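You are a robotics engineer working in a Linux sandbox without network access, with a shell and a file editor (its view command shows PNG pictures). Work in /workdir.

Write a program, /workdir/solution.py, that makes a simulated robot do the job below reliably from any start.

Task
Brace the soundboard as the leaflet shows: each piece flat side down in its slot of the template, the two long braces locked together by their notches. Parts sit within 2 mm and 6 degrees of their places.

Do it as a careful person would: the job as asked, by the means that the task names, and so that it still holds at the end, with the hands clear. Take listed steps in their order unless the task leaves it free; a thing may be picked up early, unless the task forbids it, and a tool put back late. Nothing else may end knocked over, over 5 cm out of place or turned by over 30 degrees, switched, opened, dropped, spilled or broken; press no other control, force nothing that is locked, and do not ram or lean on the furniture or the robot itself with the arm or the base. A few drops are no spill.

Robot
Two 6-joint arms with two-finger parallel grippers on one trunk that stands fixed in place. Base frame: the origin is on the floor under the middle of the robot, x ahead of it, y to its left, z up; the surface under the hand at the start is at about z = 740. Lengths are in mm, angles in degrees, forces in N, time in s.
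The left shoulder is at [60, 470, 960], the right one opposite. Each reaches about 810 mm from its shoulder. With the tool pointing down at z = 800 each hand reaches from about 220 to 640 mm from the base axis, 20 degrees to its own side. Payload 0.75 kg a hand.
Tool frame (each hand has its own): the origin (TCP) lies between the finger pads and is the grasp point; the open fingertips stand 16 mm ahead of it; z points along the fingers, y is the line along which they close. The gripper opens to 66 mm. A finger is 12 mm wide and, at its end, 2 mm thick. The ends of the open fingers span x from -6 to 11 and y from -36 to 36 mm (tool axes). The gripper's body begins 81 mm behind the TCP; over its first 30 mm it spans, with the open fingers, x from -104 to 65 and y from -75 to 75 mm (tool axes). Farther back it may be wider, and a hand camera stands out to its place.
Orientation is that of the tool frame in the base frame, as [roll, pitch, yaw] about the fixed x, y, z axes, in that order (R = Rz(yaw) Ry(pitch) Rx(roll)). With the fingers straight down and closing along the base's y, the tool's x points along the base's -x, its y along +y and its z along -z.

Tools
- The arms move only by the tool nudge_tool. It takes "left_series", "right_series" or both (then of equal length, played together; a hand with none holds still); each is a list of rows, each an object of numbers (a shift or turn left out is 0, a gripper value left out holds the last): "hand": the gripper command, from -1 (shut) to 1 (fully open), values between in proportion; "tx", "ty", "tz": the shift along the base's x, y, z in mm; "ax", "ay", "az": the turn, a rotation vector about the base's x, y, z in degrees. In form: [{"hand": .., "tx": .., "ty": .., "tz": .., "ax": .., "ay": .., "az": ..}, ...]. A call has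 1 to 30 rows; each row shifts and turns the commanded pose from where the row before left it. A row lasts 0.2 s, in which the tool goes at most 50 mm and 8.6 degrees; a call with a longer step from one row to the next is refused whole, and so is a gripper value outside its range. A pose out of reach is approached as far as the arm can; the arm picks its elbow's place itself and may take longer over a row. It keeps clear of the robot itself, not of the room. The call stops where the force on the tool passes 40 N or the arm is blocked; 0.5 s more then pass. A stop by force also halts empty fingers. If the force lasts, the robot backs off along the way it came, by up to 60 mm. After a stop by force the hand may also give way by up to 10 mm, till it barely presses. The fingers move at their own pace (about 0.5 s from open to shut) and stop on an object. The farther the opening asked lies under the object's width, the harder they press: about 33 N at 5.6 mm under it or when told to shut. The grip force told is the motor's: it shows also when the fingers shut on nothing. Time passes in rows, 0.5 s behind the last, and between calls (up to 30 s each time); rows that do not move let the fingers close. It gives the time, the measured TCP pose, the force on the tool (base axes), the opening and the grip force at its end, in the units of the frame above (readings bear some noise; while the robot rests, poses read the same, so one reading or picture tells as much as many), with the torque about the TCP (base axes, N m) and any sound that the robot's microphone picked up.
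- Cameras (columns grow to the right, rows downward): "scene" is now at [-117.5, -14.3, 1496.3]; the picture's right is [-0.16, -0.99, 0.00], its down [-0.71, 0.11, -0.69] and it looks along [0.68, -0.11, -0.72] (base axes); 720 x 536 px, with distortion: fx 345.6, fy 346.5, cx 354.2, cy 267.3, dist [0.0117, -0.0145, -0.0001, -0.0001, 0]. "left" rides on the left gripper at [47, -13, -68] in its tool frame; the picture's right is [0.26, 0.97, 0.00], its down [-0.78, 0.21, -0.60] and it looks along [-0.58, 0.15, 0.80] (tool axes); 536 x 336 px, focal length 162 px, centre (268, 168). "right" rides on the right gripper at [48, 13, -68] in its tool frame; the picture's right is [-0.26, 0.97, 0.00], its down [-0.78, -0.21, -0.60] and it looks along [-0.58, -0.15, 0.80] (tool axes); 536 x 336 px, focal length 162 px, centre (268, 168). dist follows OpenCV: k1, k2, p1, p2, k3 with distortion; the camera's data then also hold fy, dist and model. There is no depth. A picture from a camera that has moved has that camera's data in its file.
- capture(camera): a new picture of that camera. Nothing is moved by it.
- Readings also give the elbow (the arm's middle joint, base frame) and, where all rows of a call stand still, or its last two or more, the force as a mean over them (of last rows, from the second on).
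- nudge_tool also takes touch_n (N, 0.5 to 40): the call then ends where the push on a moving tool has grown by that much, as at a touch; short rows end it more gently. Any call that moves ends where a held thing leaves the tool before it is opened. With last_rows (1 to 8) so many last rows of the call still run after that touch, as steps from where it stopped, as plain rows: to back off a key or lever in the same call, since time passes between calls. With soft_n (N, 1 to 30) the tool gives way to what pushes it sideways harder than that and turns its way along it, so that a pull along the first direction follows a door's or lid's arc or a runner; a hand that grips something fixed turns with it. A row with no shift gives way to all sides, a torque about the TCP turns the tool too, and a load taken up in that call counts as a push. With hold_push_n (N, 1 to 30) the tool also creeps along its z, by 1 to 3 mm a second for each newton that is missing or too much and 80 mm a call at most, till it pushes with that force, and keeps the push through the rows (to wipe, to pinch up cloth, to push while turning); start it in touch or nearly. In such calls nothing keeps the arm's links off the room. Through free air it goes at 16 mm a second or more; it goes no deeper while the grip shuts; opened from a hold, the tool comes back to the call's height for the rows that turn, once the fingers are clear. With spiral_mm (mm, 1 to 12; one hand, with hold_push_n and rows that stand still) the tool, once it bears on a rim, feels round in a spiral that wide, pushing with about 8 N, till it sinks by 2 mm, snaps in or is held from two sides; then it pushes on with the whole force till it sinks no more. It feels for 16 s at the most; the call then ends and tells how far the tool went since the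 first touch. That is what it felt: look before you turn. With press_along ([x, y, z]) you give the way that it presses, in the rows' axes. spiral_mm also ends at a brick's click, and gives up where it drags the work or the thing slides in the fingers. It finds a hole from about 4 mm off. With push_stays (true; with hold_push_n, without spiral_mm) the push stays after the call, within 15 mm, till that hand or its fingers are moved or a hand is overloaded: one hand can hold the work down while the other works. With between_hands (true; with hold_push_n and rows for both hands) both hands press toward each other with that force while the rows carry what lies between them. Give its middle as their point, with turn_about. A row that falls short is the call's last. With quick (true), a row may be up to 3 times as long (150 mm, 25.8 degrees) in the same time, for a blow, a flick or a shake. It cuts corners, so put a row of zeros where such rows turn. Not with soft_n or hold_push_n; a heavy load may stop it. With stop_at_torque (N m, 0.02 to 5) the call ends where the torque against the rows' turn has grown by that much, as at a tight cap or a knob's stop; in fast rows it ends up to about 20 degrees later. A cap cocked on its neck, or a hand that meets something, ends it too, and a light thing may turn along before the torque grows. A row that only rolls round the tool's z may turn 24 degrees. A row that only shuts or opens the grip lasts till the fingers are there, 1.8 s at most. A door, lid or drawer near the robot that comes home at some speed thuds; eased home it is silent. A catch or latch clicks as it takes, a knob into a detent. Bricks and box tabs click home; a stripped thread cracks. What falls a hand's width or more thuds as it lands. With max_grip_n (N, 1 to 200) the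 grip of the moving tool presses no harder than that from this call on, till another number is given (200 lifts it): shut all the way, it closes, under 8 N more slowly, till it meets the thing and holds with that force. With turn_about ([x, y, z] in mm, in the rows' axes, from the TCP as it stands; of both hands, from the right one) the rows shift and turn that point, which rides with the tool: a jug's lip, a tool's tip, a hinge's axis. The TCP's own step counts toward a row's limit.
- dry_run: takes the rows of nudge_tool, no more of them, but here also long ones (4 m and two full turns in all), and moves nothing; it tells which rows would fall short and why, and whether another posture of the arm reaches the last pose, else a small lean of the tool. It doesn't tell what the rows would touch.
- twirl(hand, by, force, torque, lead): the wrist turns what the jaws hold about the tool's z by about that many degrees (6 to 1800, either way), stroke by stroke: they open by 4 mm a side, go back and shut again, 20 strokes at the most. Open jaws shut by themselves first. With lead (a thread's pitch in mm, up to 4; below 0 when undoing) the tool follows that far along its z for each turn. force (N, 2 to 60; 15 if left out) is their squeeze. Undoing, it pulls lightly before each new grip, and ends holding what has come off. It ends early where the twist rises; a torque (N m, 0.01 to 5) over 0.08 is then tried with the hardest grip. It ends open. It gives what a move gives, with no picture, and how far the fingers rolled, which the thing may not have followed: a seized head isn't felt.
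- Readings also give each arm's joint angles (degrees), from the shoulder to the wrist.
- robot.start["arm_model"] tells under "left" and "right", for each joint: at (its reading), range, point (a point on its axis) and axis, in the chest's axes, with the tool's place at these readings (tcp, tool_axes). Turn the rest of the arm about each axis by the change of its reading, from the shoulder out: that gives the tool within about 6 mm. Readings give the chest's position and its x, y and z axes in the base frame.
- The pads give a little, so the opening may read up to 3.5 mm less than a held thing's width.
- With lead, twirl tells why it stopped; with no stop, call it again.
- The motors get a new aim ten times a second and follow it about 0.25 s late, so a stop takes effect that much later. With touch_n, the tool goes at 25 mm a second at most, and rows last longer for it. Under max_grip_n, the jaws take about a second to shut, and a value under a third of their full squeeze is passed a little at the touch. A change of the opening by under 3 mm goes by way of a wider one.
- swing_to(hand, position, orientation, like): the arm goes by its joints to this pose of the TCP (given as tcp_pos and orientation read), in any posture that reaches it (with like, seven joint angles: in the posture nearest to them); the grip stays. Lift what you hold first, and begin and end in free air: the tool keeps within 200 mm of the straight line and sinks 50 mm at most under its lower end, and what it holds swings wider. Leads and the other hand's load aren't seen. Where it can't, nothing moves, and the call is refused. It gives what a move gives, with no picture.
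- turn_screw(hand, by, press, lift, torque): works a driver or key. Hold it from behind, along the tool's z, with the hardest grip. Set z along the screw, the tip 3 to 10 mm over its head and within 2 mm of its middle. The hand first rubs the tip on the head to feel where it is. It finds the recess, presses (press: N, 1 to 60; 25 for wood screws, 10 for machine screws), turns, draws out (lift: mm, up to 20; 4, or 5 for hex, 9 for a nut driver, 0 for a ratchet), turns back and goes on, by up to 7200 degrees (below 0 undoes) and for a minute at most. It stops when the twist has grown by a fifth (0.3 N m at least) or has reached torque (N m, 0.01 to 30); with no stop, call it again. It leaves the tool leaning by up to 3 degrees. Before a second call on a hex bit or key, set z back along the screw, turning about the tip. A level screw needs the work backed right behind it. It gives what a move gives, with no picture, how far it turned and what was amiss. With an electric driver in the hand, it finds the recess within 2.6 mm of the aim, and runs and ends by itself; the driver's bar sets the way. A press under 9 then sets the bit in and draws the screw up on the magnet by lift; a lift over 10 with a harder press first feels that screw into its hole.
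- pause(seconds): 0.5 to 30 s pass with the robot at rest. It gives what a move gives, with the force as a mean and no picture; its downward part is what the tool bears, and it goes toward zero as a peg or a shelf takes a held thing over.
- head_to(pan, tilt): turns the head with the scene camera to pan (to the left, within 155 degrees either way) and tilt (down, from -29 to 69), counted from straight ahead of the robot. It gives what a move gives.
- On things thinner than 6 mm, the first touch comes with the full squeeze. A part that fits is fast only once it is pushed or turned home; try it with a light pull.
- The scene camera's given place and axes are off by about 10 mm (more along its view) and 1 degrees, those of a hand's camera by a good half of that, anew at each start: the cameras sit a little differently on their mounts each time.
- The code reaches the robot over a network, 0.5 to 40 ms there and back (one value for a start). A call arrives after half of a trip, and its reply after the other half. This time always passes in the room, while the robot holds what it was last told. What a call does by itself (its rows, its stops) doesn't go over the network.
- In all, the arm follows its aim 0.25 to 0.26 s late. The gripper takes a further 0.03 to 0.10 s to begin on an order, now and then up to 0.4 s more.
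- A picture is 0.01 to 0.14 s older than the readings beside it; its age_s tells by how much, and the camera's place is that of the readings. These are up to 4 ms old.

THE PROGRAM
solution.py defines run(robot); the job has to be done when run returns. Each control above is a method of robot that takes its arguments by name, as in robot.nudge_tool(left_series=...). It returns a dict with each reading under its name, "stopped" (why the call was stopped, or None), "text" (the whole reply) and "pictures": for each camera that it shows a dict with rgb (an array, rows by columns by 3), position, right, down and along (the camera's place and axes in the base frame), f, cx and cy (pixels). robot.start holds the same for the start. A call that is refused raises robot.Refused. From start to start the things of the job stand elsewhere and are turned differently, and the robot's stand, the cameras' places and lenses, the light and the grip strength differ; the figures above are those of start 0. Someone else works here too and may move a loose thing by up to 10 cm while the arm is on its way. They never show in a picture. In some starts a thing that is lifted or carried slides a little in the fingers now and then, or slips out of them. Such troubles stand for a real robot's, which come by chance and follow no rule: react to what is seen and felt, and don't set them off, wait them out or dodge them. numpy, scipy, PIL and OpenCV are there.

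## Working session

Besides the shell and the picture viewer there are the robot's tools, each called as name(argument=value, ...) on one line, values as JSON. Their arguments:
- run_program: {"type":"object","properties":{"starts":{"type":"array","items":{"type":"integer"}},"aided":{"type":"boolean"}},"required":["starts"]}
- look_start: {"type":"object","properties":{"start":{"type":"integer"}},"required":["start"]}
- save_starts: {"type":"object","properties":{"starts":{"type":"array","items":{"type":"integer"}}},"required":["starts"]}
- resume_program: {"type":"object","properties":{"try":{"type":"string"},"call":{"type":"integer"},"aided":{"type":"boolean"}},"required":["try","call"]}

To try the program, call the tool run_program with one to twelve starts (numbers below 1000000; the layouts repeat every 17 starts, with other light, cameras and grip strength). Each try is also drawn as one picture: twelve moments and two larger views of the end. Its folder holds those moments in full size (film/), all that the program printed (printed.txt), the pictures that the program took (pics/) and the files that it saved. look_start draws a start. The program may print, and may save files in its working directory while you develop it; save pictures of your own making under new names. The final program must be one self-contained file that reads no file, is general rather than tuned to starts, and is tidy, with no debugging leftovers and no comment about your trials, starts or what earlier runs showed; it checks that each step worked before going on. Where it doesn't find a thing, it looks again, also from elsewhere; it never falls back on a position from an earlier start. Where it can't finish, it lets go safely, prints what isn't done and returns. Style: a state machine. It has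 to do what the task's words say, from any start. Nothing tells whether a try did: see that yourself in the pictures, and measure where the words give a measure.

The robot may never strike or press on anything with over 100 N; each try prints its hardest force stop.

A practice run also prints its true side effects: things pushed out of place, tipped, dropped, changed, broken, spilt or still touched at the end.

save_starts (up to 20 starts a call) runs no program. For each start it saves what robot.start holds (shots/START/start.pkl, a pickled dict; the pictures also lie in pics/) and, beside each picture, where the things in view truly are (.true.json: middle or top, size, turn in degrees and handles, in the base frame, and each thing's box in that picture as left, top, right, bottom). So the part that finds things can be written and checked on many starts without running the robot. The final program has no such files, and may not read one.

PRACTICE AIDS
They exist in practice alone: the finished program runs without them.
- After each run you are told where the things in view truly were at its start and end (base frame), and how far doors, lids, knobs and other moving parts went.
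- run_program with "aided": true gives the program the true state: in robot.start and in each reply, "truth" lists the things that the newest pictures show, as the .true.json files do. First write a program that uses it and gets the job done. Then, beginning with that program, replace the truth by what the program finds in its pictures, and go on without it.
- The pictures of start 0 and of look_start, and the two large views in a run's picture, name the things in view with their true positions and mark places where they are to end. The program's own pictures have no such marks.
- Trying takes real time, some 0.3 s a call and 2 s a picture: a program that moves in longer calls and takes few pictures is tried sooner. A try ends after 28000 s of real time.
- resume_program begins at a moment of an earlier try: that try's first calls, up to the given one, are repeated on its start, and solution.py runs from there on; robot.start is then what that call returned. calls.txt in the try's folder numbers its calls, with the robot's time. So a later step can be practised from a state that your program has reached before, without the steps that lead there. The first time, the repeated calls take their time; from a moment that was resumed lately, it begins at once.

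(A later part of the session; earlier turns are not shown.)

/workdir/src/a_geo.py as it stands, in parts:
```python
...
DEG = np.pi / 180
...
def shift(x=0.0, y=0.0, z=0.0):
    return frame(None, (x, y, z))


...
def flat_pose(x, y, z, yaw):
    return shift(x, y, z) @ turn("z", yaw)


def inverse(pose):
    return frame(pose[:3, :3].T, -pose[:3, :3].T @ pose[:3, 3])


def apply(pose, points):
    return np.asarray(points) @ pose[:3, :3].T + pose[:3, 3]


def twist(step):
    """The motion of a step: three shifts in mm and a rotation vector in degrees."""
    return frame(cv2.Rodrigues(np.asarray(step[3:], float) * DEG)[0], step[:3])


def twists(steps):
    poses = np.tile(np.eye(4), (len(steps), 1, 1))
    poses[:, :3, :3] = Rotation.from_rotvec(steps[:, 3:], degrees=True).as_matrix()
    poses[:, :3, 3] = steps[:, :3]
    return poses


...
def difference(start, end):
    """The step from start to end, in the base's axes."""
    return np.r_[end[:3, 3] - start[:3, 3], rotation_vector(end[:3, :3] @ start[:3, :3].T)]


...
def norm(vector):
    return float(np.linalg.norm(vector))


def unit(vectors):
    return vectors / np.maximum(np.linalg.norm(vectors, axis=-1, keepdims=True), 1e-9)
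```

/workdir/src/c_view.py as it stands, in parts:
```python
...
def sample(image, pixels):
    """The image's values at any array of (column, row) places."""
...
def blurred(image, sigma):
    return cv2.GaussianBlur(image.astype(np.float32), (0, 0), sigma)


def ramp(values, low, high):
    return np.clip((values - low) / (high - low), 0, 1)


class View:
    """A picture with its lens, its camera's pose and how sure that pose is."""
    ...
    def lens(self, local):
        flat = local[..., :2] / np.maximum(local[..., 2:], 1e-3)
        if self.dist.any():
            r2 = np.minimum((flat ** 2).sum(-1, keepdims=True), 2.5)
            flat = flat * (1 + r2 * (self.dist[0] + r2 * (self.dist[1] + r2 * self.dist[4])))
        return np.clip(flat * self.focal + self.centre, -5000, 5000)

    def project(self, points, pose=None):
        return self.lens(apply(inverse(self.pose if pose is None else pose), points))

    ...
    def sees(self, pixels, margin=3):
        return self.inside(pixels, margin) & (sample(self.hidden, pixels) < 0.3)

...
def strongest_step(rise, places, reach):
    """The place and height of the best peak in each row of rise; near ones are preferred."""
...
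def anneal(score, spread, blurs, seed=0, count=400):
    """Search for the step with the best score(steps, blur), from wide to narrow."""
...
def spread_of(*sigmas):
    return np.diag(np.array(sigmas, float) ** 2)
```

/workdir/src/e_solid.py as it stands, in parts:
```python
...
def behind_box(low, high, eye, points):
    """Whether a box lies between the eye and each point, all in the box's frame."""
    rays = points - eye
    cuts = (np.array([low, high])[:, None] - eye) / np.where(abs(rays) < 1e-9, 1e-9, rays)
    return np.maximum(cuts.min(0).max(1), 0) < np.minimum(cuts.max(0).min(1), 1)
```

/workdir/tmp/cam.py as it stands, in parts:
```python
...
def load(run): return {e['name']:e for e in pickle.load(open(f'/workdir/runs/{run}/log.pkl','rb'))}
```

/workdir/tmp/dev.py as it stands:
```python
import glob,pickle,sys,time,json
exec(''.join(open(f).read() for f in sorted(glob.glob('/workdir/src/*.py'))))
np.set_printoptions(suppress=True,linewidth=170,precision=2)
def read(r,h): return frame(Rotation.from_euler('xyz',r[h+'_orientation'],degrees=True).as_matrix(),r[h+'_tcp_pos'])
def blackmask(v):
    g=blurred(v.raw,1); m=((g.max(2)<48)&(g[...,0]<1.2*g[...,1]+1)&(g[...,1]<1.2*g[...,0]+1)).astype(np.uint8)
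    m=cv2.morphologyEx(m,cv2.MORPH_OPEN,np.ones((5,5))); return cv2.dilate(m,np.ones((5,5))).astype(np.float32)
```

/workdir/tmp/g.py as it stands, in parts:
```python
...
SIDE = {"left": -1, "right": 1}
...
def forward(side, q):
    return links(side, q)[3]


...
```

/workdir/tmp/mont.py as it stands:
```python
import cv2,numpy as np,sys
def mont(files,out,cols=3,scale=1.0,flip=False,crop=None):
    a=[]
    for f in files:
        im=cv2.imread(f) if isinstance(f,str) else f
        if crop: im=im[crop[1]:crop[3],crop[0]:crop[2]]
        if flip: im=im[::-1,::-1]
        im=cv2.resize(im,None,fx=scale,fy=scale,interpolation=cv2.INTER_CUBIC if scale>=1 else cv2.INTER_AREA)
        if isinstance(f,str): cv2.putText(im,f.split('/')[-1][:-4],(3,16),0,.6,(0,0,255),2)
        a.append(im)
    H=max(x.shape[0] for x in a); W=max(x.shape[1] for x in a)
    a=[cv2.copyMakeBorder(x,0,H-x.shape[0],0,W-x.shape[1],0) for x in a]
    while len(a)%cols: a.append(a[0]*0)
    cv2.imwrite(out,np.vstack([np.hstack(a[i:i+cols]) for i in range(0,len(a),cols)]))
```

```bash
cd /workdir && cat > src/f_piece.py <<'E'
# ----------------------------------------------------------------------------
# The pieces. A piece's frame lies in the middle of its flat side; x runs along
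# it (to the notch, where it has one) and z up. It is known by the outline of
# its upper face, which is the brightest thing about.
# ----------------------------------------------------------------------------

NOTCH_WIDTH, NOTCH_DEPTH = 9.0, 8.0


class Shape:
    """A bar whose ends are tapered as (distance from the end, height) tells."""

    def __init__(self, length, width, taper, notch=None):
        self.length, self.width, self.height, self.notch = length, width, taper[-1][1], notch
        self.high = np.array([length / 2, width / 2, self.height])
        self.low = self.high * [-1, -1, 0]
        self.corners = box(self.low, self.high)
        self.thin = self.height < 8
        self.flat_top = length / 2 - taper[-1][0]
        self.profile = np.array([(d - length / 2, z) for d, z in taper] + [(length / 2 - d, z) for d, z in taper[::-1]])
        along = np.linspace(1.5 - length / 2, length / 2 - 1.5, int(np.clip(length / 2, 24, 110)))
        if notch == "up":
            along = along[abs(along - NOTCH_AT) > NOTCH_WIDTH / 2 + 1.5]
        across = np.linspace(1.3 - width / 2, width / 2 - 1.3, max(5, int(width / 2)))
        rims = [(along, sign * width / 2, (0, sign)) for sign in (1, -1)]
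        rims += [(sign * length / 2, across, (sign, 0)) for sign in (1, -1)]
        x, y, ox, oy = np.hstack([np.broadcast_arrays(x, y, *out) for x, y, out in rims])
        rise = (self.top(0.999 * x + 0.01) - self.top(0.999 * x - 0.01)) / 0.02
        self.points = np.c_[x, y, self.top(x)]
        self.faces = unit(np.c_[-rise, 0 * x, 1 + 0 * x])
        self.outwards = unit(np.c_[ox, oy, ox * rise])
        self.tangents = np.cross(self.faces, self.outwards)
        self.at_end = ox != 0

    def top(self, x):
        return np.interp(x, *self.profile.T)

    def showing(self, view, pose, others=()):
        """Which points of the outline ought to show; others are (shape, pose) of what may hide them."""
        points = apply(pose, self.points)
        rays = unit(apply(inverse(pose), view.eye) - self.points)
        keep = ((rays * self.faces).sum(1) > 0.15) & view.sees(view.project(points))
        for shape, place in others:
            back = inverse(place)
            keep &= ~behind_box(shape.low - 0.5, shape.high + 0.5, apply(back, view.eye), apply(back, points))
        return keep

    def match(self, view, pose, reach, others=()):
        """The numbers of the outline's points that are found, where, the normals, and how many ought to show."""
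        index = np.flatnonzero(self.showing(view, pose, others))
        axes = pose[:3, :3].T
        pixels, normals, scale = view.normals(apply(pose, self.points[index]), self.tangents[index] @ axes,
                                              self.outwards[index] @ axes)
        places = np.arange(-reach - 1.5, reach + 1.51, 0.25)
        green = sample(view.rgb[..., 1], pixels[:, None] + places[:, None] * normals[:, None])
        bright = np.maximum(green[:, :-12], green[:, 2:-10])
        fall = (green[:, 4:-8] - green[:, 8:-4]) * ramp(bright, 0.55 * bright.max(1, keepdims=True, initial=1), 
                                                         0.9 * bright.max(1, keepdims=True, initial=1) + 1)
        place, height = strongest_step(fall, places[6:-6], reach)
        found = (height > 7) & (scale * np.where(self.at_end[index], self.length, self.width) > 1.5)
        return index[found], (pixels + place[:, None] * normals)[found], normals[found], len(index)


LONG_TAPER = ((0, 4.5), (34, 7.5), (70, 16))
SHAPES = {
    "bridge plate": Shape(84, 32, ((0, 4.5),)),
    "notched long brace": Shape(292, 8, LONG_TAPER, "up"),
    "lapped long brace": Shape(292, 8, LONG_TAPER, "down"),
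    "long tone bar": Shape(196, 8, ((0, 4), (40, 13))),
    "short tone bar": Shape(140, 8, ((0, 4), (30, 13))),
    "finger brace": Shape(44, 7, ((0, 4), (13, 11))),
    "flat neck brace": Shape(120, 18, ((0, 6),)),
    "thick cross bar": Shape(170, 11, ((0, 5), (40, 17))),
}


E
cat > tmp/t11.py <<'E'
from dev import *
from mont import mont
from scipy.optimize import least_squares
L={e['name']:e for e in pickle.load(open('../runs/004_start0/log.pkl','rb'))}
V=[]
for n,c,pose,sp,hid,loc,q in pickle.load(open('V4.pkl','rb')):
    if int(n[1:])<(9 if c=='right' else 6): continue
    v=View(c,L[n]['pic'],pose,sp+spread_of(.2,.2,.2,.03,.03,.03)); v.hidden=hid.astype('float32'); v.name=n; V.append(v)
tr=json.load(open('../shots/0/pics/000_scene.true.json'))['things'][:-1]
P0=[flat_pose(*t['centre'][:2],{'bridge plate':746.3,'flat neck brace':754}.get(t['name'],740),t['yaw']) for t in tr]
K=['notched long brace','long tone bar','short tone bar','finger brace','thick cross bar','bridge plate','flat neck brace']
s0=np.array([292,8,4.5,34,7.5,70,16, 196,8,4,40,13, 140,8,4,30,13, 44,7,4,13,11, 170,11,5,40,17, 84,32,4.5, 120,18,6])
ss=np.array([.3,.3,3,10,3,10,.3]+[.3,.3,3,15,.3]*4+[.3,.3,.3]*2)
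def profs(s):
    d={K[0]:(s[0],s[1],((0,s[2]),(s[3],s[4]),(s[5],s[6])))}; d['lapped long brace']=d[K[0]]
    for i in range(4): a=s[7+5*i:]; d[K[1+i]]=(a[0],a[1],((0,a[2]),(a[3],a[4])))
    for i in range(2): a=s[27+3*i:]; d[K[5+i]]=(a[0],a[1],((0,a[2]),))
    return d
n=len(s0); m=len(tr); x=np.zeros(n+3*m+6*len(V)+7)
def un(x):
    o=x[-7:]; G=shift(o[0],o[1],o[2])@twist([0,0,0,*o[3:6]*.01])
    return profs(s0+x[:n]*ss),[G@P0[i]@flat_pose(*x[n+3*i:n+3*i+2],0,x[n+3*i+2]) for i in range(m)],[v0@twist(x[n+3*m+6*j:n+3*m+6*j+6]) for j,v0 in enumerate(C0)]
C0=[v.pose for v in V]; W=[np.linalg.cholesky(np.linalg.inv(v.spread)).T for v in V]
for reach in (8,6,4,3,2,2,1.5):
    pr,P,C=un(x); M=[]
    for j,v in enumerate(V):
        v.pose=C[j]
        for i,t in enumerate(tr):
            if norm(v.eye-P[i][:3,3])>260 or (i==1 and v.name in('q10','q11','q12','q13')): continue
            sh=Shape(*pr[t['name']],'up' if i==0 else None); idx,px,nn,cnt=sh.match(v,P[i],reach)
            if len(idx)>5: M.append((j,i,sh.points[idx,:2]/sh.high[:2],px,nn))
    def f(x):
        pr,P,C=un(x); r=[]
        for j,i,u,px,nn in M:
            l,w,tp=pr[tr[i]['name']]; xx=u[:,0]*l/2; z=np.interp(l/2-abs(xx),*np.array(tp).T)
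            r.append((((V[j].project(apply(P[i],np.c_[xx,u[:,1]*w/2,z]),C[j])-px)*nn).sum(1)+x[-1])/(reach/4))
        r=np.concatenate(r); f.r=r*reach/4; r=r/np.sqrt(1+r*r)
        return np.concatenate([r,x[:n],x[n:n+3*m]/.7,x[-7:]/[8,8,5,30,30,30,.3]]+[W[j]@x[n+3*m+6*j:n+3*m+6*j+6] for j in range(len(V))])
    x=least_squares(f,x,max_nfev=6).x; print(reach,np.median(abs(f.r)),x[-7:])
pr,P,C=un(x)
for k,v in pr.items(): print(k,np.round(v[:2],1),np.round(v[2],1).tolist())
ims=[]
for j,v in enumerate(V):
    v.pose=C[j]
    if v.name not in('r11','r16','q9','q10'): continue
    im=cv2.resize(v.raw.astype('uint8')[:,:,::-1],None,fx=3,fy=3,interpolation=cv2.INTER_CUBIC)
    for i,t in enumerate(tr):
        sh=Shape(*pr[t['name']]); 
        for p in v.project(apply(P[i],sh.points[sh.showing(v,P[i])])): cv2.circle(im,tuple(np.int32(p*3)),1,(0,0,255),-1)
    ims.append(im[::-1,::-1][330:900])
mont(ims[1:],'v.png',cols=1)
E
cd tmp && time python t11.py
```

```text
8 0.26968715440052465 [-0.37 -4.99  1.73 -5.1  17.99 -3.97  0.13]
6 0.2231770306151239 [  6.07  -2.95   2.11   8.01  -8.83 -48.48   0.06]
4 0.1440863569794354 [  6.24  -2.61   2.72   8.8   -4.96 -58.62   0.08]
3 0.12032436364638048 [  6.62  -2.42   2.6   10.47  -7.77 -59.48   0.08]
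2 0.10369423873398094 [  7.26  -2.54   2.2   11.04 -13.31 -58.1    0.11]
2 0.10328934523097452 [  7.42  -2.52   2.12  11.4  -14.51 -57.78   0.11]
1.5 0.09476077595164129 [  7.38  -2.6    2.11  11.02 -14.34 -57.23   0.12]
notched long brace [292.    7.9] [[0.0, 4.4], [23.3, 8.3], [52.9, 15.7]]
lapped long brace [292.    7.9] [[0.0, 4.4], [23.3, 8.3], [52.9, 15.7]]
long tone bar [196.1   7.9] [[0.0, 3.8], [41.8, 13.0]]
short tone bar [140.    7.8] [[0.0, 4.2], [38.9, 13.3]]
finger brace [43.7  6.8] [[0.0, 4.0], [12.2, 11.0]]
thick cross bar [169.8  10.7] [[0.0, 7.4], [41.4, 17.4]]
bridge plate [83.8 31.8] [[0.0, 4.2]]
flat neck brace [120.   17.8] [[0.0, 6.0]]
real	1m12.900s
user	1m20.298s
sys	0m0.999s
```

View /workdir/tmp/v.png

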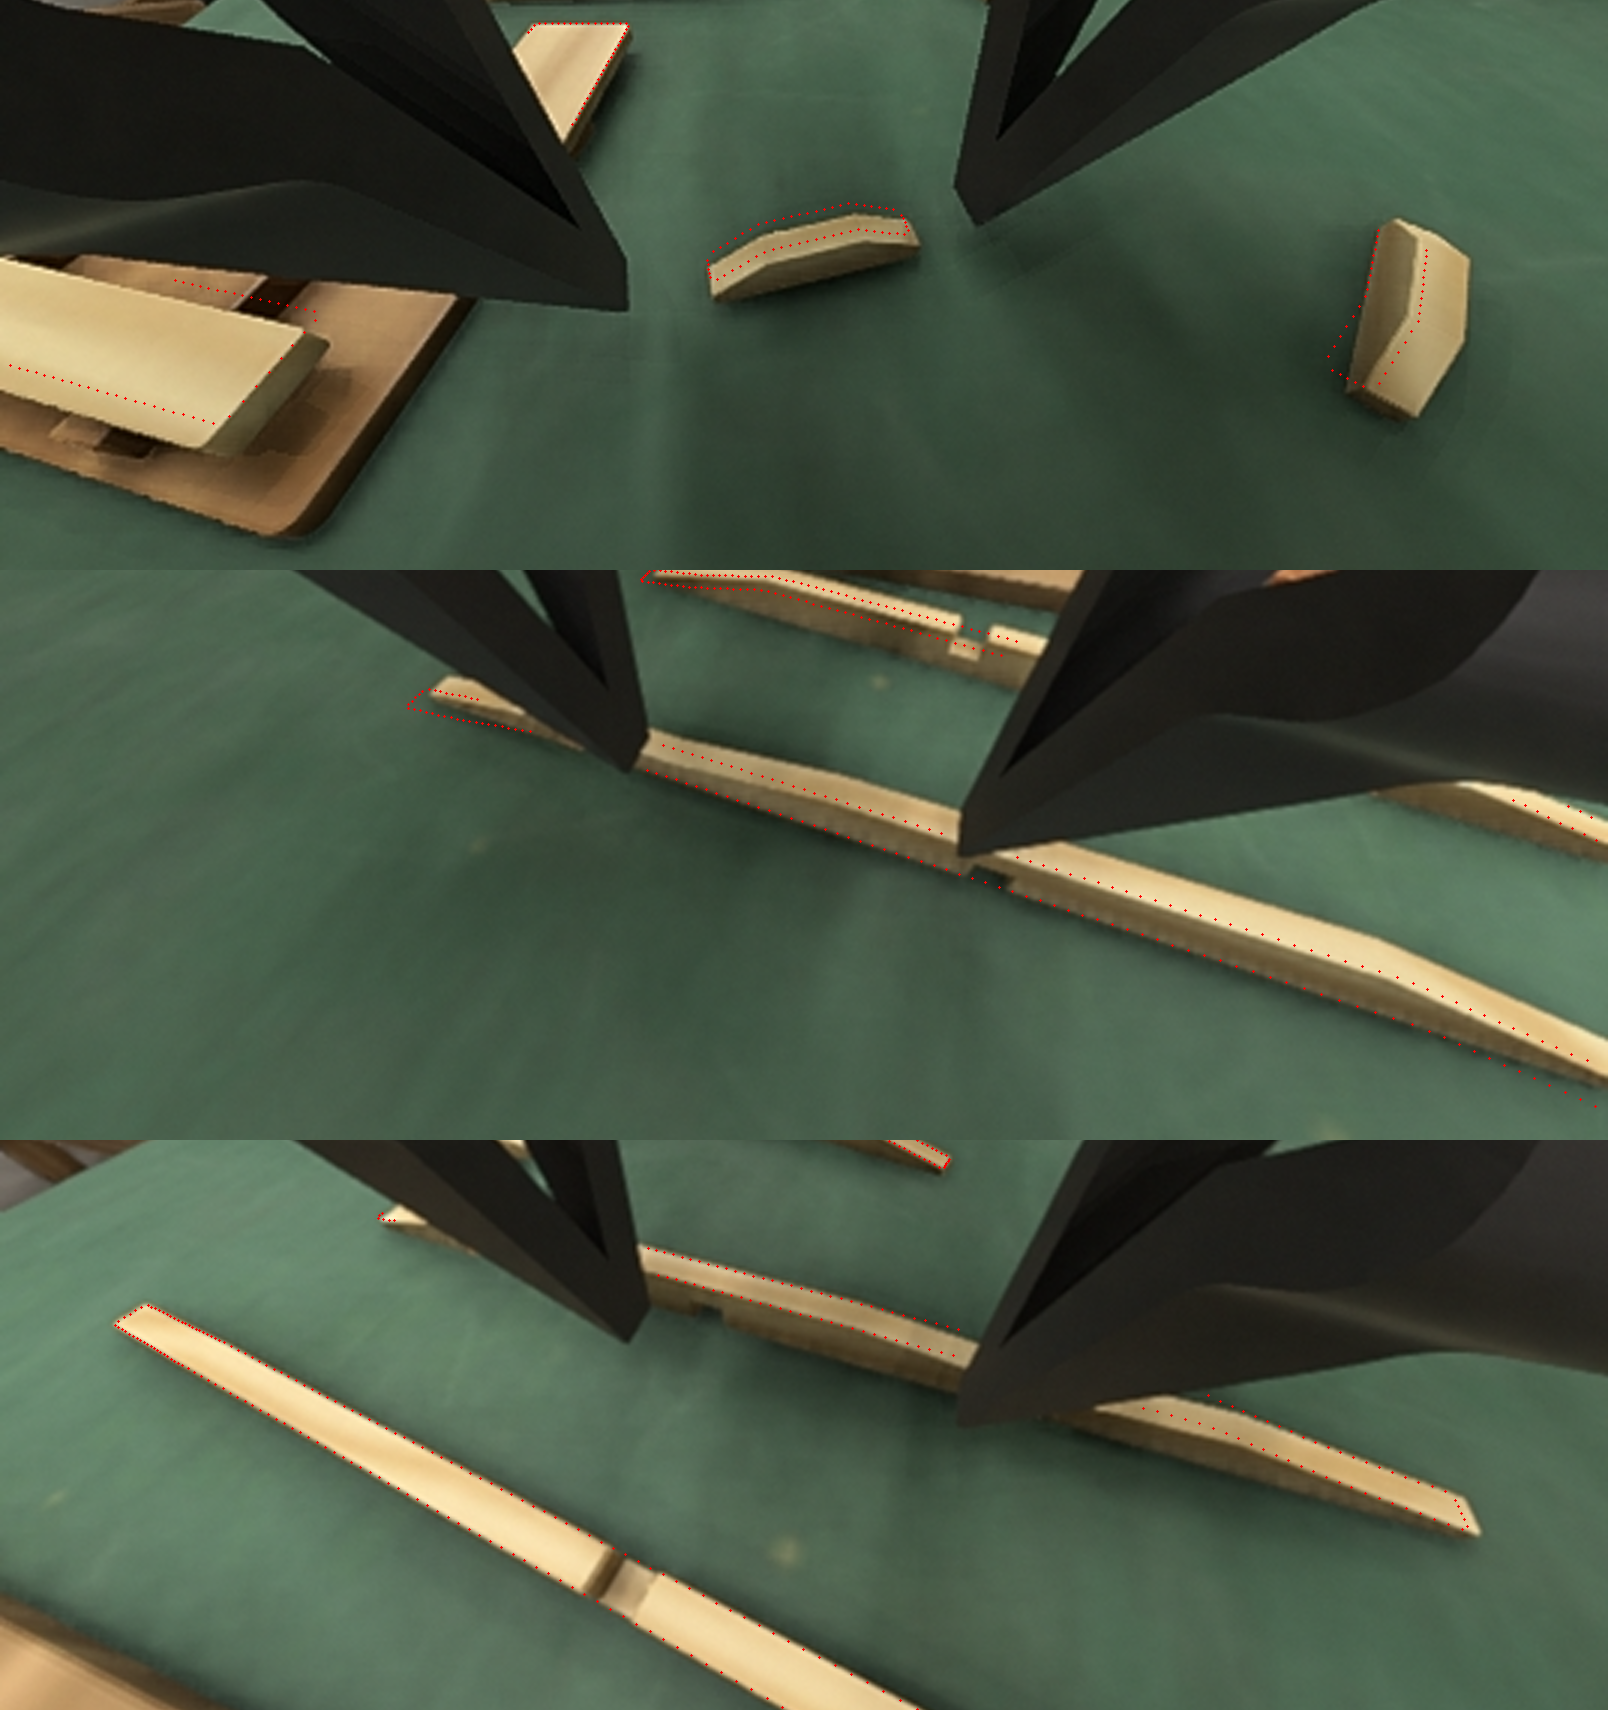

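```bash
cd /workdir/tmp && python - <<'E'
s=open('t11.py').read()
s=s.replace("for reach in (8,6,4,3,2,2,1.5):","""x[-7:]=[7.4,-2.6,2.1,0,0,-57,.1]
s0[2:7]=4.4,23,8,53,16; s0[9:11]=4,41; s0[14:16]=4,39; s0[24:26]=7,41
W=[np.linalg.cholesky(np.linalg.inv(v.spread*(1 if v.spread[0,0]<3.9 else 3))).T for v in V]
pr,P,C=un(x)
for j,v in enumerate(V):
    if v.spread[0,0]<3.9: continue
    pts=[]
    for i,t in enumerate(tr):
        if norm(v.eye-P[i][:3,3])>260: continue
        sh=Shape(*pr[t['name']]); k=sh.showing(v,P[i]); pts.append(apply(inverse(v.pose)@P[i],(sh.points-2*sh.outwards)[k]))
    pts=np.vstack(pts); im=ramp(v.rgb[...,1],100,170)*(v.rgb[...,0]>v.rgb[...,1])
    def sc(st,b):
        ps=twists(st); return sample(blurred(im,b),v.lens((pts-ps[:,None,:3,3])@ps[:,:3,:3])).mean(1)
    x[n+3*m+6*j:n+3*m+6*j+6]=anneal(sc,spread_of(4,4,4,1,1,1),[4,4,3,3,2,2,1.5,1.5,1,1,1,1]); print(v.name,x[n+3*m+6*j:n+3*m+6*j+6])
for reach in (5,3,2,2,1.5):""")
s=s.replace("if v.name not in('r11','r16','q9','q10')","print(v.name,x[n+3*m+6*j:n+3*m+6*j+6])\n    if v.name not in('r11','r16','q9','q10')").replace("max_nfev=6","max_nfev=4")
open('t11.py','w').write(s)
E
time python t11.py
```

```text
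r12 [ 0.83  1.01  1.43  0.14  0.07 -0.57]
r14 [ 2.78 -0.24  3.01  0.03 -0.13 -0.21]
r15 [ 3.26 -0.09  2.96  0.02 -0.28 -0.15]
r16 [-2.12  0.59  2.78  0.05  0.38  0.12]
q10 [-0.28  0.81  1.26  0.28 -0.04 -0.01]
q11 [ 0.63 -0.85  1.31 -0.12 -0.51 -0.09]
q12 [ 1.51 -0.54  1.07 -0.08 -0.56 -0.07]
q13 [ 2.69 -0.41  2.49 -0.58 -0.48  0.42]
5 0.18743944698120102 [  7.87   0.04   2.23  33.02 -12.44 -45.92   0.11]
3 0.12324652870146041 [  7.38  -1.49   2.31  17.78 -14.41 -57.79   0.12]
2 0.09582209391058064 [  5.93  -1.65   3.28  14.93  -1.93 -61.18   0.13]
2 0.09166644604698863 [  6.03  -1.83   3.16  13.63  -2.77 -60.91   0.14]
1.5 0.08719028340765092 [  6.07  -1.84   3.1   13.29  -2.91 -61.11   0.15]
notched long brace [292.    7.8] [[0.0, 4.8], [18.6, 7.7], [51.6, 15.9]]
lapped long brace [292.    7.8] [[0.0, 4.8], [18.6, 7.7], [51.6, 15.9]]
long tone bar [195.9   7.8] [[0.0, 3.8], [42.0, 12.9]]
short tone bar [140.1   7.8] [[0.0, 3.9], [38.9, 13.1]]
finger brace [43.7  6.7] [[0.0, 4.1], [12.3, 11.1]]
thick cross bar [169.9  10.6] [[0.0, 7.2], [41.6, 17.2]]
bridge plate [83.9 31.7] [[0.0, 4.3]]
flat neck brace [120.   17.8] [[0.0, 6.0]]
r9 [0.05 0.08 0.47 0.11 0.06 0.03]
r10 [ 0.29 -0.47  0.73  0.    0.16  0.1 ]
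r11 [ 0.26  0.03  0.18 -0.03 -0.01  0.  ]
r12 [-1.04 -0.44  0.49  0.29  0.02 -0.2 ]
r13 [-0.28 -0.35 -0.36 -0.06  0.03 -0.05]
r14 [-0.23 -1.12  0.56  0.19 -0.04 -0.21]
r15 [ 0.07 -1.12  0.7   0.21  0.06 -0.23]
r16 [ 0.21 -1.32  1.03 -0.13  0.28  0.06]
q6 [ 0.55 -0.91  1.24  0.13 -0.23 -0.27]
q7 [-0.01 -1.23  0.89 -0.07 -0.2  -0.35]
q8 [ 0.06  0.84  0.06  0.17 -0.23 -0.26]
q9 [ 0.56  0.04  0.19  0.05 -0.19 -0.05]
q10 [ 0.38  1.91 -0.04  0.17  0.07 -0.24]
q11 [-0.53  0.93  0.77 -0.03 -0.15 -0.32]
q12 [ 0.19  1.14  0.48 -0.04 -0.15 -0.25]
q13 [ 1.57 -0.33 -0.67 -0.21  0.03 -0.39]
real	0m36.825s
user	0m39.443s
sys	0m1.190s
```

View /workdir/tmp/v.png

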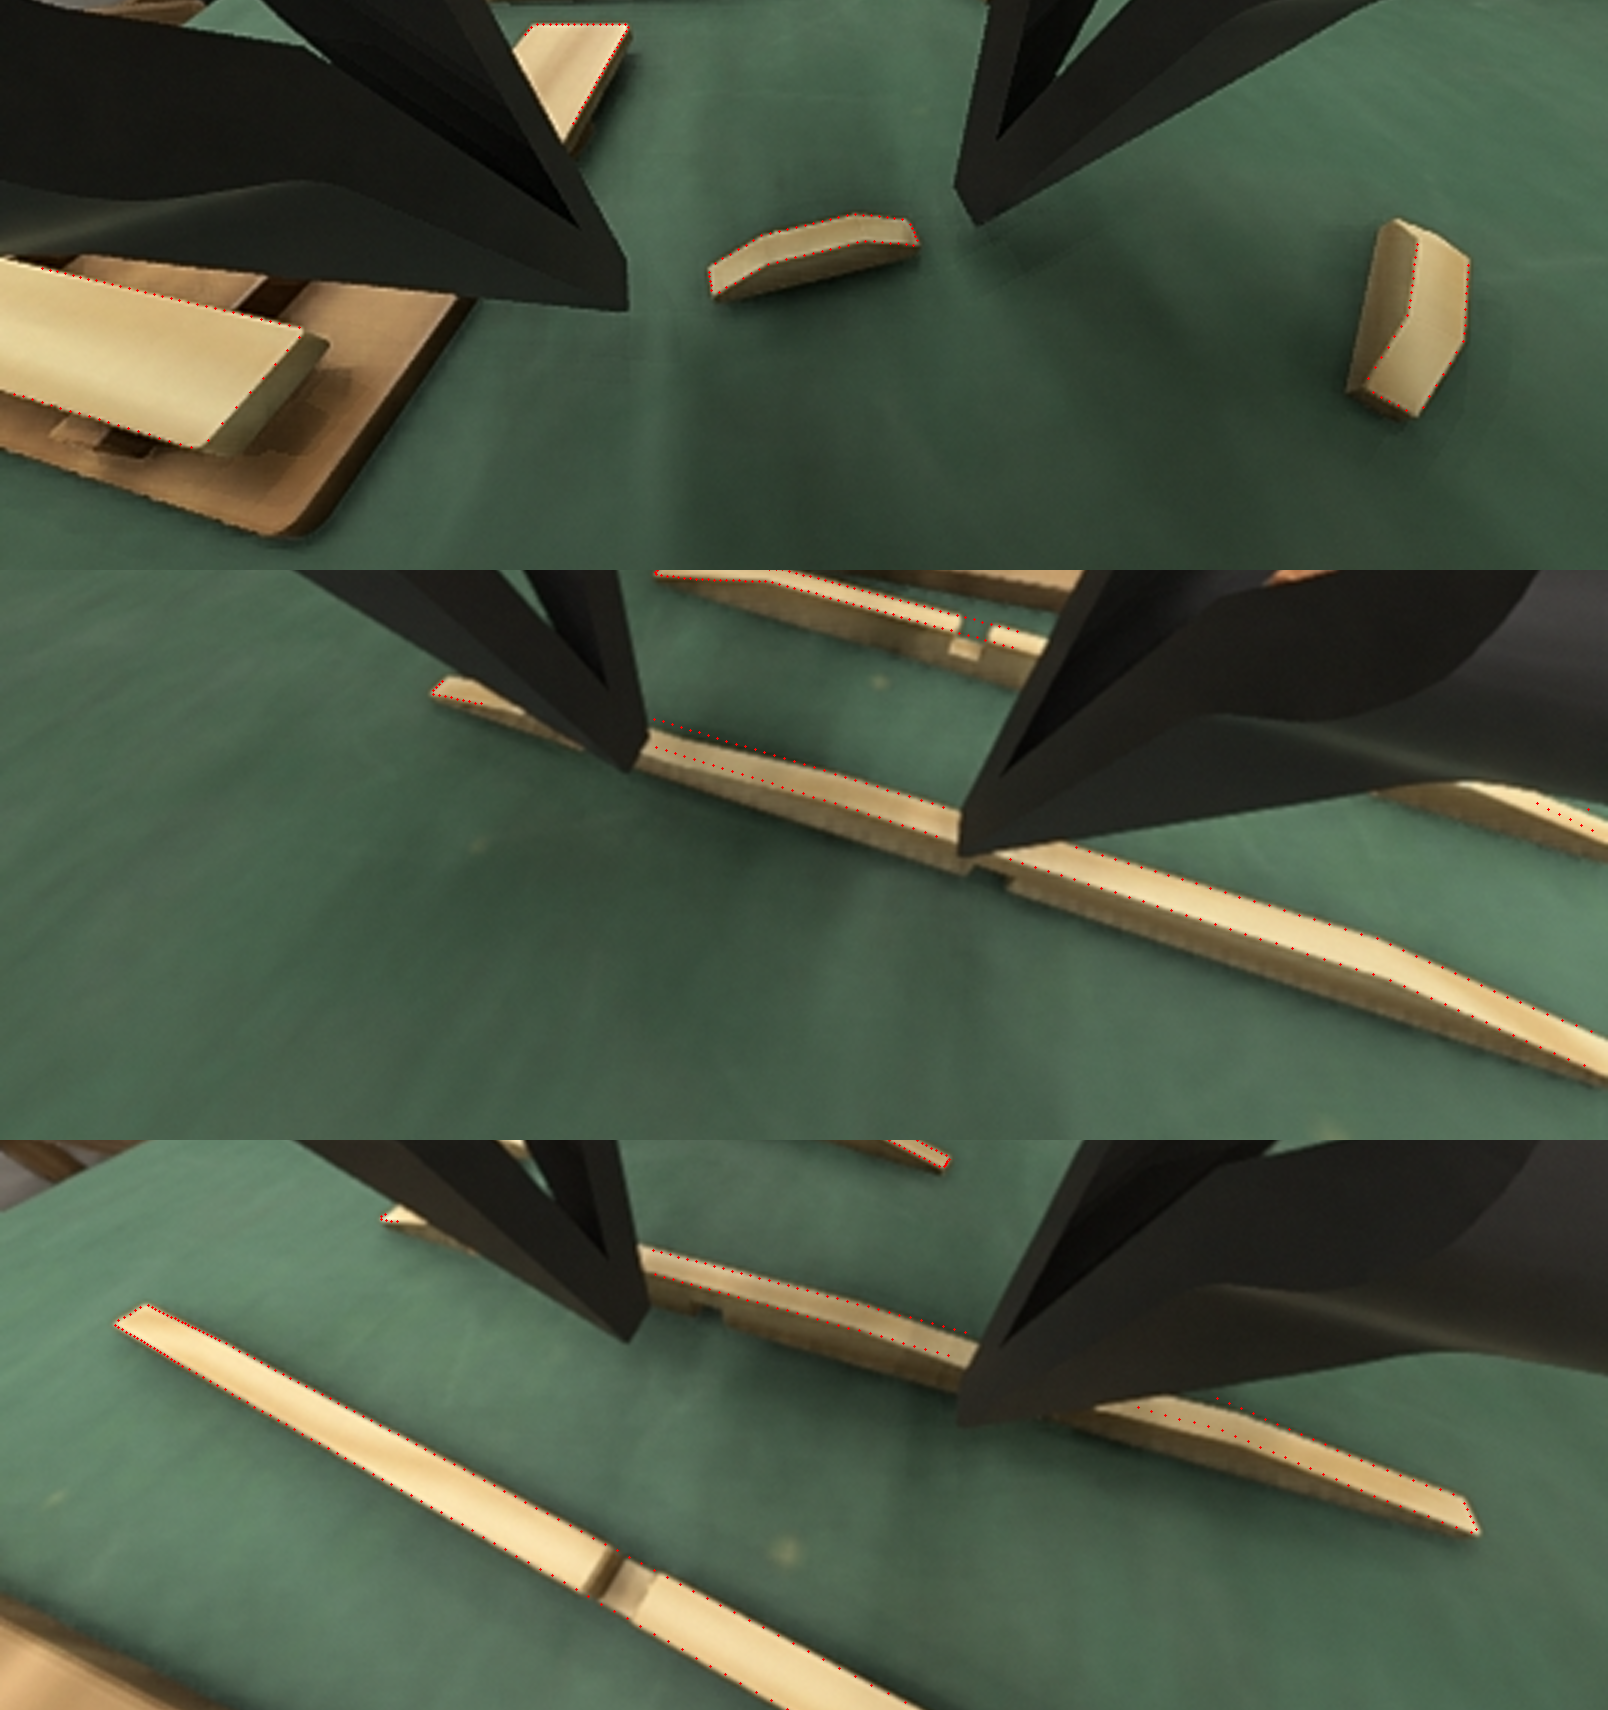

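```bash
cd /workdir && python - <<'E'
s=open('src/f_piece.py').read()
s=s.replace('''    """A bar whose ends are tapered as (distance from the end, height) tells."""

    def __init__(self, length, width, taper, notch=None):
        self.length, self.width, self.height, self.notch = length, width, taper[-1][1], notch
        self.high = np.array([length / 2, width / 2, self.height])
''','''    """A bar whose upper face follows a profile of (x, height)."""

    def __init__(self, width, profile, notch=None):
        self.profile = np.array(profile, float)
        length, self.height = 2 * self.profile[-1, 0], self.profile[:, 1].max()
        self.length, self.width, self.notch = length, width, notch
        self.high = np.array([length / 2, width / 2, self.height])
''').replace('''        self.flat_top = length / 2 - taper[-1][0]
        self.profile = np.array([(d - length / 2, z) for d, z in taper] + [(length / 2 - d, z) for d, z in taper[::-1]])
''','')
s=s[:s.index('LONG_TAPER =')]+'''def tapered(length, height, taper=1.0, end=None):
    half, end = length / 2, end or height
    return (-half, end), (taper - half, height), (half - taper, height), (half, end)


LONG_PROFILE = ((-146, 4.5), (-94, 16), (45, 16), (100, 8), (146, 5))
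SHAPES = {
    "bridge plate": Shape(32, tapered(84, 4.4)),
    "notched long brace": Shape(8, LONG_PROFILE, "up"),
    "lapped long brace": Shape(8, LONG_PROFILE, "down"),
    "long tone bar": Shape(8, tapered(196, 13, 42, 4)),
    "short tone bar": Shape(8, tapered(140, 13, 39, 4)),
    "finger brace": Shape(7, tapered(44, 11, 12.4, 4)),
    "flat neck brace": Shape(18, tapered(120, 6)),
    "thick cross bar": Shape(11, tapered(170, 17, 42, 7)),
}


'''
open('src/f_piece.py','w').write(s)
E
cat > tmp/t12.py <<'E'
from dev import *
from mont import mont
from scipy.optimize import least_squares
L={e['name']:e for e in pickle.load(open('../runs/004_start0/log.pkl','rb'))}
dx=dict(q6=[.55,-.91,1.24,.13,-.23,-.27],q7=[0,-1.23,.89,-.07,-.2,-.35],q8=[.06,.84,.06,.17,-.23,-.26],q9=[.56,.04,.19,.05,-.19,-.05],q10=[.38,1.91,0,.17,.07,-.24],q11=[-.53,.93,.77,-.03,-.15,-.32])
V=[]
for n,c,pose,sp,hid,loc,q in pickle.load(open('V4.pkl','rb')):
    if n not in dx: continue
    v=View(c,L[n]['pic'],pose@twist(dx[n]),spread_of(.7,.7,.7,.15,.15,.15)); v.hidden=hid.astype('float32'); v.name=n; V.append(v)
G=shift(6.07,-1.84,3.1)@twist([0,0,0,.1329,-.029,-.611])
P0=[G@flat_pose(539,185,740,-7),G@flat_pose(576,250,740,-3)]
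kn=np.array([-146,-133,-120,-107,-94,-80,-60,-30,0,20,35,45,55,65,75,85,95,105,120,133,146.]); z0=np.interp(kn,*np.array(LONG_PROFILE).T); n=len(kn)
x=np.zeros(2*n+6+6*len(V)); C0=[v.pose for v in V]
def un(x): return [np.c_[kn,z0+x[i*n:i*n+n]] for i in (0,1)],[P0[i]@flat_pose(*x[2*n+3*i:2*n+3*i+2],0,x[2*n+3*i+2]) for i in (0,1)],[c@twist(x[2*n+6+6*j:2*n+12+6*j]) for j,c in enumerate(C0)]
for reach in (6,4,3,2,2,1.5):
    pr,P,C=un(x); M=[]
    for j,v in enumerate(V):
        v.pose=C[j]
        for i in (0,1):
            sh=Shape(8,pr[i],'up' if i==0 else None); idx,px,nn,cnt=sh.match(v,P[i],reach); M.append((j,i,sh.points[idx,:2],px,nn))
    def f(x):
        pr,P,C=un(x); r=np.concatenate([(((V[j].project(apply(P[i],np.c_[u,np.interp(u[:,0],*pr[i].T)]),C[j])-px)*nn).sum(1))/(reach/4) for j,i,u,px,nn in M]); f.r=r*reach/4
        return np.r_[r/np.sqrt(1+r*r),x[:2*n]/5,(x[:n]-x[n:2*n])/1.,x[2*n:2*n+6]/1,(x[2*n+6:].reshape(-1,6)/[.7,.7,.7,.15,.15,.15]).ravel()]
    x=least_squares(f,x,max_nfev=6).x; print(reach,np.median(abs(f.r)))
pr,P,C=un(x); print(np.c_[pr[0],pr[1][:,1]].T.round(1))
ims=[]
for j,v in enumerate(V):
    v.pose=C[j]
    for i in (0,1):
        eye=apply(inverse(P[i]),v.eye)
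        if abs(eye[1])<50: continue
        X,Z=np.meshgrid(np.arange(-155,155,.2),np.arange(22,-4,-.2)); im=sample(v.raw,v.project(apply(P[i],np.stack([X,0*X+4*np.sign(eye[1]),Z],-1)))); im=(255*(im/255)**.7).astype('uint8')[:,:,::-1].copy()
        for xx in (NOTCH_AT-4.5,NOTCH_AT+4.5): cv2.line(im,(int((xx+155)*5),0),(int((xx+155)*5),25),(0,0,255),1)
        for zz in (0,8,16): cv2.line(im,(840,int((22-zz)*5)),(860,int((22-zz)*5)),(0,0,255),1)
        cv2.putText(im,v.name+' %d'%i,(3,16),0,.6,(0,0,255),1); ims.append(im)
mont(ims,'v.png',cols=1)
E
cd tmp; python t12.py
```

```text
6 0.18323624832351654
4 0.14497853519336246
3 0.12596075159594394
2 0.10926020530417113
2 0.10623506919567874
1.5 0.09566302546648421
[[-146.  -133.  -120.  -107.   -94.   -80.   -60.   -30.     0.    20.    35.    45.    55.    65.    75.    85.    95.   105.   120.   133.   146. ]
 [   4.8    7.     9.1   11.3   13.7   13.4   10.7   14.8   16.8   16.6   16.7   16.8   16.8   13.5   13.6   13.5   14.6   14.2   10.9    7.7    4.1]
 [   3.5    7.    10.1   13.3   16.3   16.2   16.3   16.5   16.7   16.3   14.1   12.9   11.7   11.2   12.1   12.3   13.2   12.3    9.6    7.3    5.1]]
```

View /workdir/tmp/v.png

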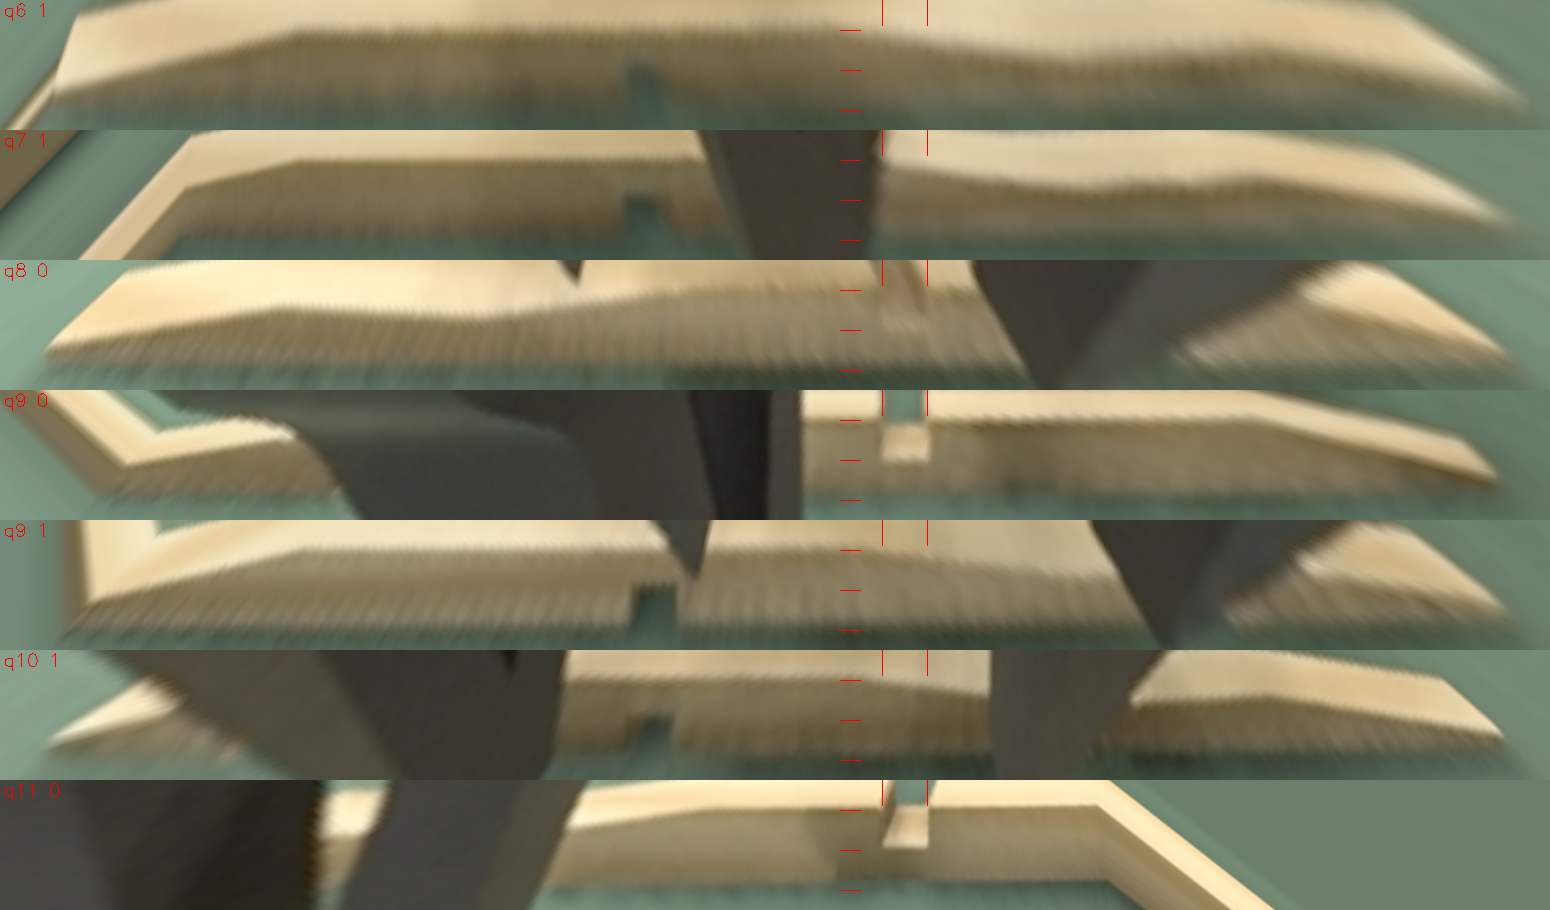

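```bash
cd /workdir/tmp && python - <<'E'
s=open('t12.py').read()
s=s.replace("flat_pose(576,250,740,-3)","flat_pose(576,250,740,177)")
s=s[:s.index("kn=np.array")]+"""k0=np.array([[-146,4],[-98,13],[-60,10.3],[-14,16],[96,16],[146,4.]]); n=6; sg=np.array([[.01,1],[5,1],[5,1],[5,.05],[5,.05],[.01,1]])
x=np.zeros(2*n+6+6*len(V)); C0=[v.pose for v in V]
def un(x): return [k0+sg*x[:12].reshape(6,2)]*2,"""+s[s.index("[P0[i]@flat_pose"):s.index("ims=[]")]
s=s.replace("x[:2*n]/5,(x[:n]-x[n:2*n])/1.,","x[:2*n],").replace("(x[2*n+6:].reshape(-1,6)/[.7,.7,.7,.15,.15,.15])","(x[2*n+6:].reshape(-1,6)/[1,1,1,.2,.2,.2])")
open('t13.py','w').write(s)
E
python t13.py
cat > t14.py <<'E'
from dev import *
# joint stiffness from logs: torque (J^T wrench) against lead
L=pickle.load(open('../runs/007_start0/log.pkl','rb'))
for h in SIDE:
    A=[];B=[]
    for e in L:
        if e['h']!=h or 'qc' not in e: continue
        r=e['state']; q=np.delete(r[h+'_joint angles'],2); P=forward(h,q)
        J=np.array([difference(P,forward(h,q+1e-3*a))/1e-3 for a in np.eye(6)])  # per deg
        tau=(J[:,:3]@np.array(r[h+'_contact_force'])/1000/DEG+J[:,3:]@np.array(r[h+'_ft_torque']))
        A.append(np.array(e['qc'])-q); B.append(tau)
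    A=np.array(A);B=np.array(B)
    for j in range(6): p=np.polyfit(A[:,j],B[:,j],1); print(h,j,p.round(3),np.std(B[:,j]-np.polyval(p,A[:,j])).round(3),np.percentile(A[:,j],[5,95]))
print(L[3]['state']['text'])
for s in range(17):
    tr=json.load(open(f'../shots/{s}/pics/000_scene.true.json'))['things']; print(s,[t['yaw'] for t in tr if 'long brace' in t['name']],end='; ')
E
python t14.py
```

```text
6 0.10519764592353734
4 0.09814929611718551
3 0.08790335433852425
2 0.07993590893478306
2 0.07997246215257627
1.5 0.07592061426259838
[[-146.   -98.7  -59.2  -13.6   95.7  146. ]
 [   4.1   12.1   10.    16.    16.     3.9]
 [   4.1   12.1   10.    16.    16.     3.9]]
left 0 [-0.36  0.27] 0.122 [-0.18  0.07]
left 1 [0.15 0.23] 0.329 [-0.85 -0.6 ]
left 2 [-4.43 -1.52] 0.403 [-0.23 -0.13]
left 3 [-0.06 -0.08] 0.072 [-1.28  0.69]
left 4 [-0.02 -0.2 ] 0.13 [-0.11  0.44]
left 5 [0.03 0.02] 0.037 [-0.82  1.03]
right 0 [-0.56 -0.08] 0.291 [-0.26  0.24]
right 1 [-0.68 -0.68] 0.521 [-2.06 -0.61]
right 2 [-1.81 -1.07] 0.993 [-1.01 -0.2 ]
right 3 [ 0.07 -0.03] 0.112 [-0.2  0.3]
right 4 [-0.96  0.14] 0.619 [-0.18  0.72]
right 5 [-0.06 -0.01] 0.044 [-0.46  0.21]Traceback (most recent call last):
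  File "/workdir/tmp/t14.py", line 14, in <module>
    print(L[3]['state']['text'])
          ~~~~~~~~~~~~~^^^^^^^^
KeyError: 'text'
```

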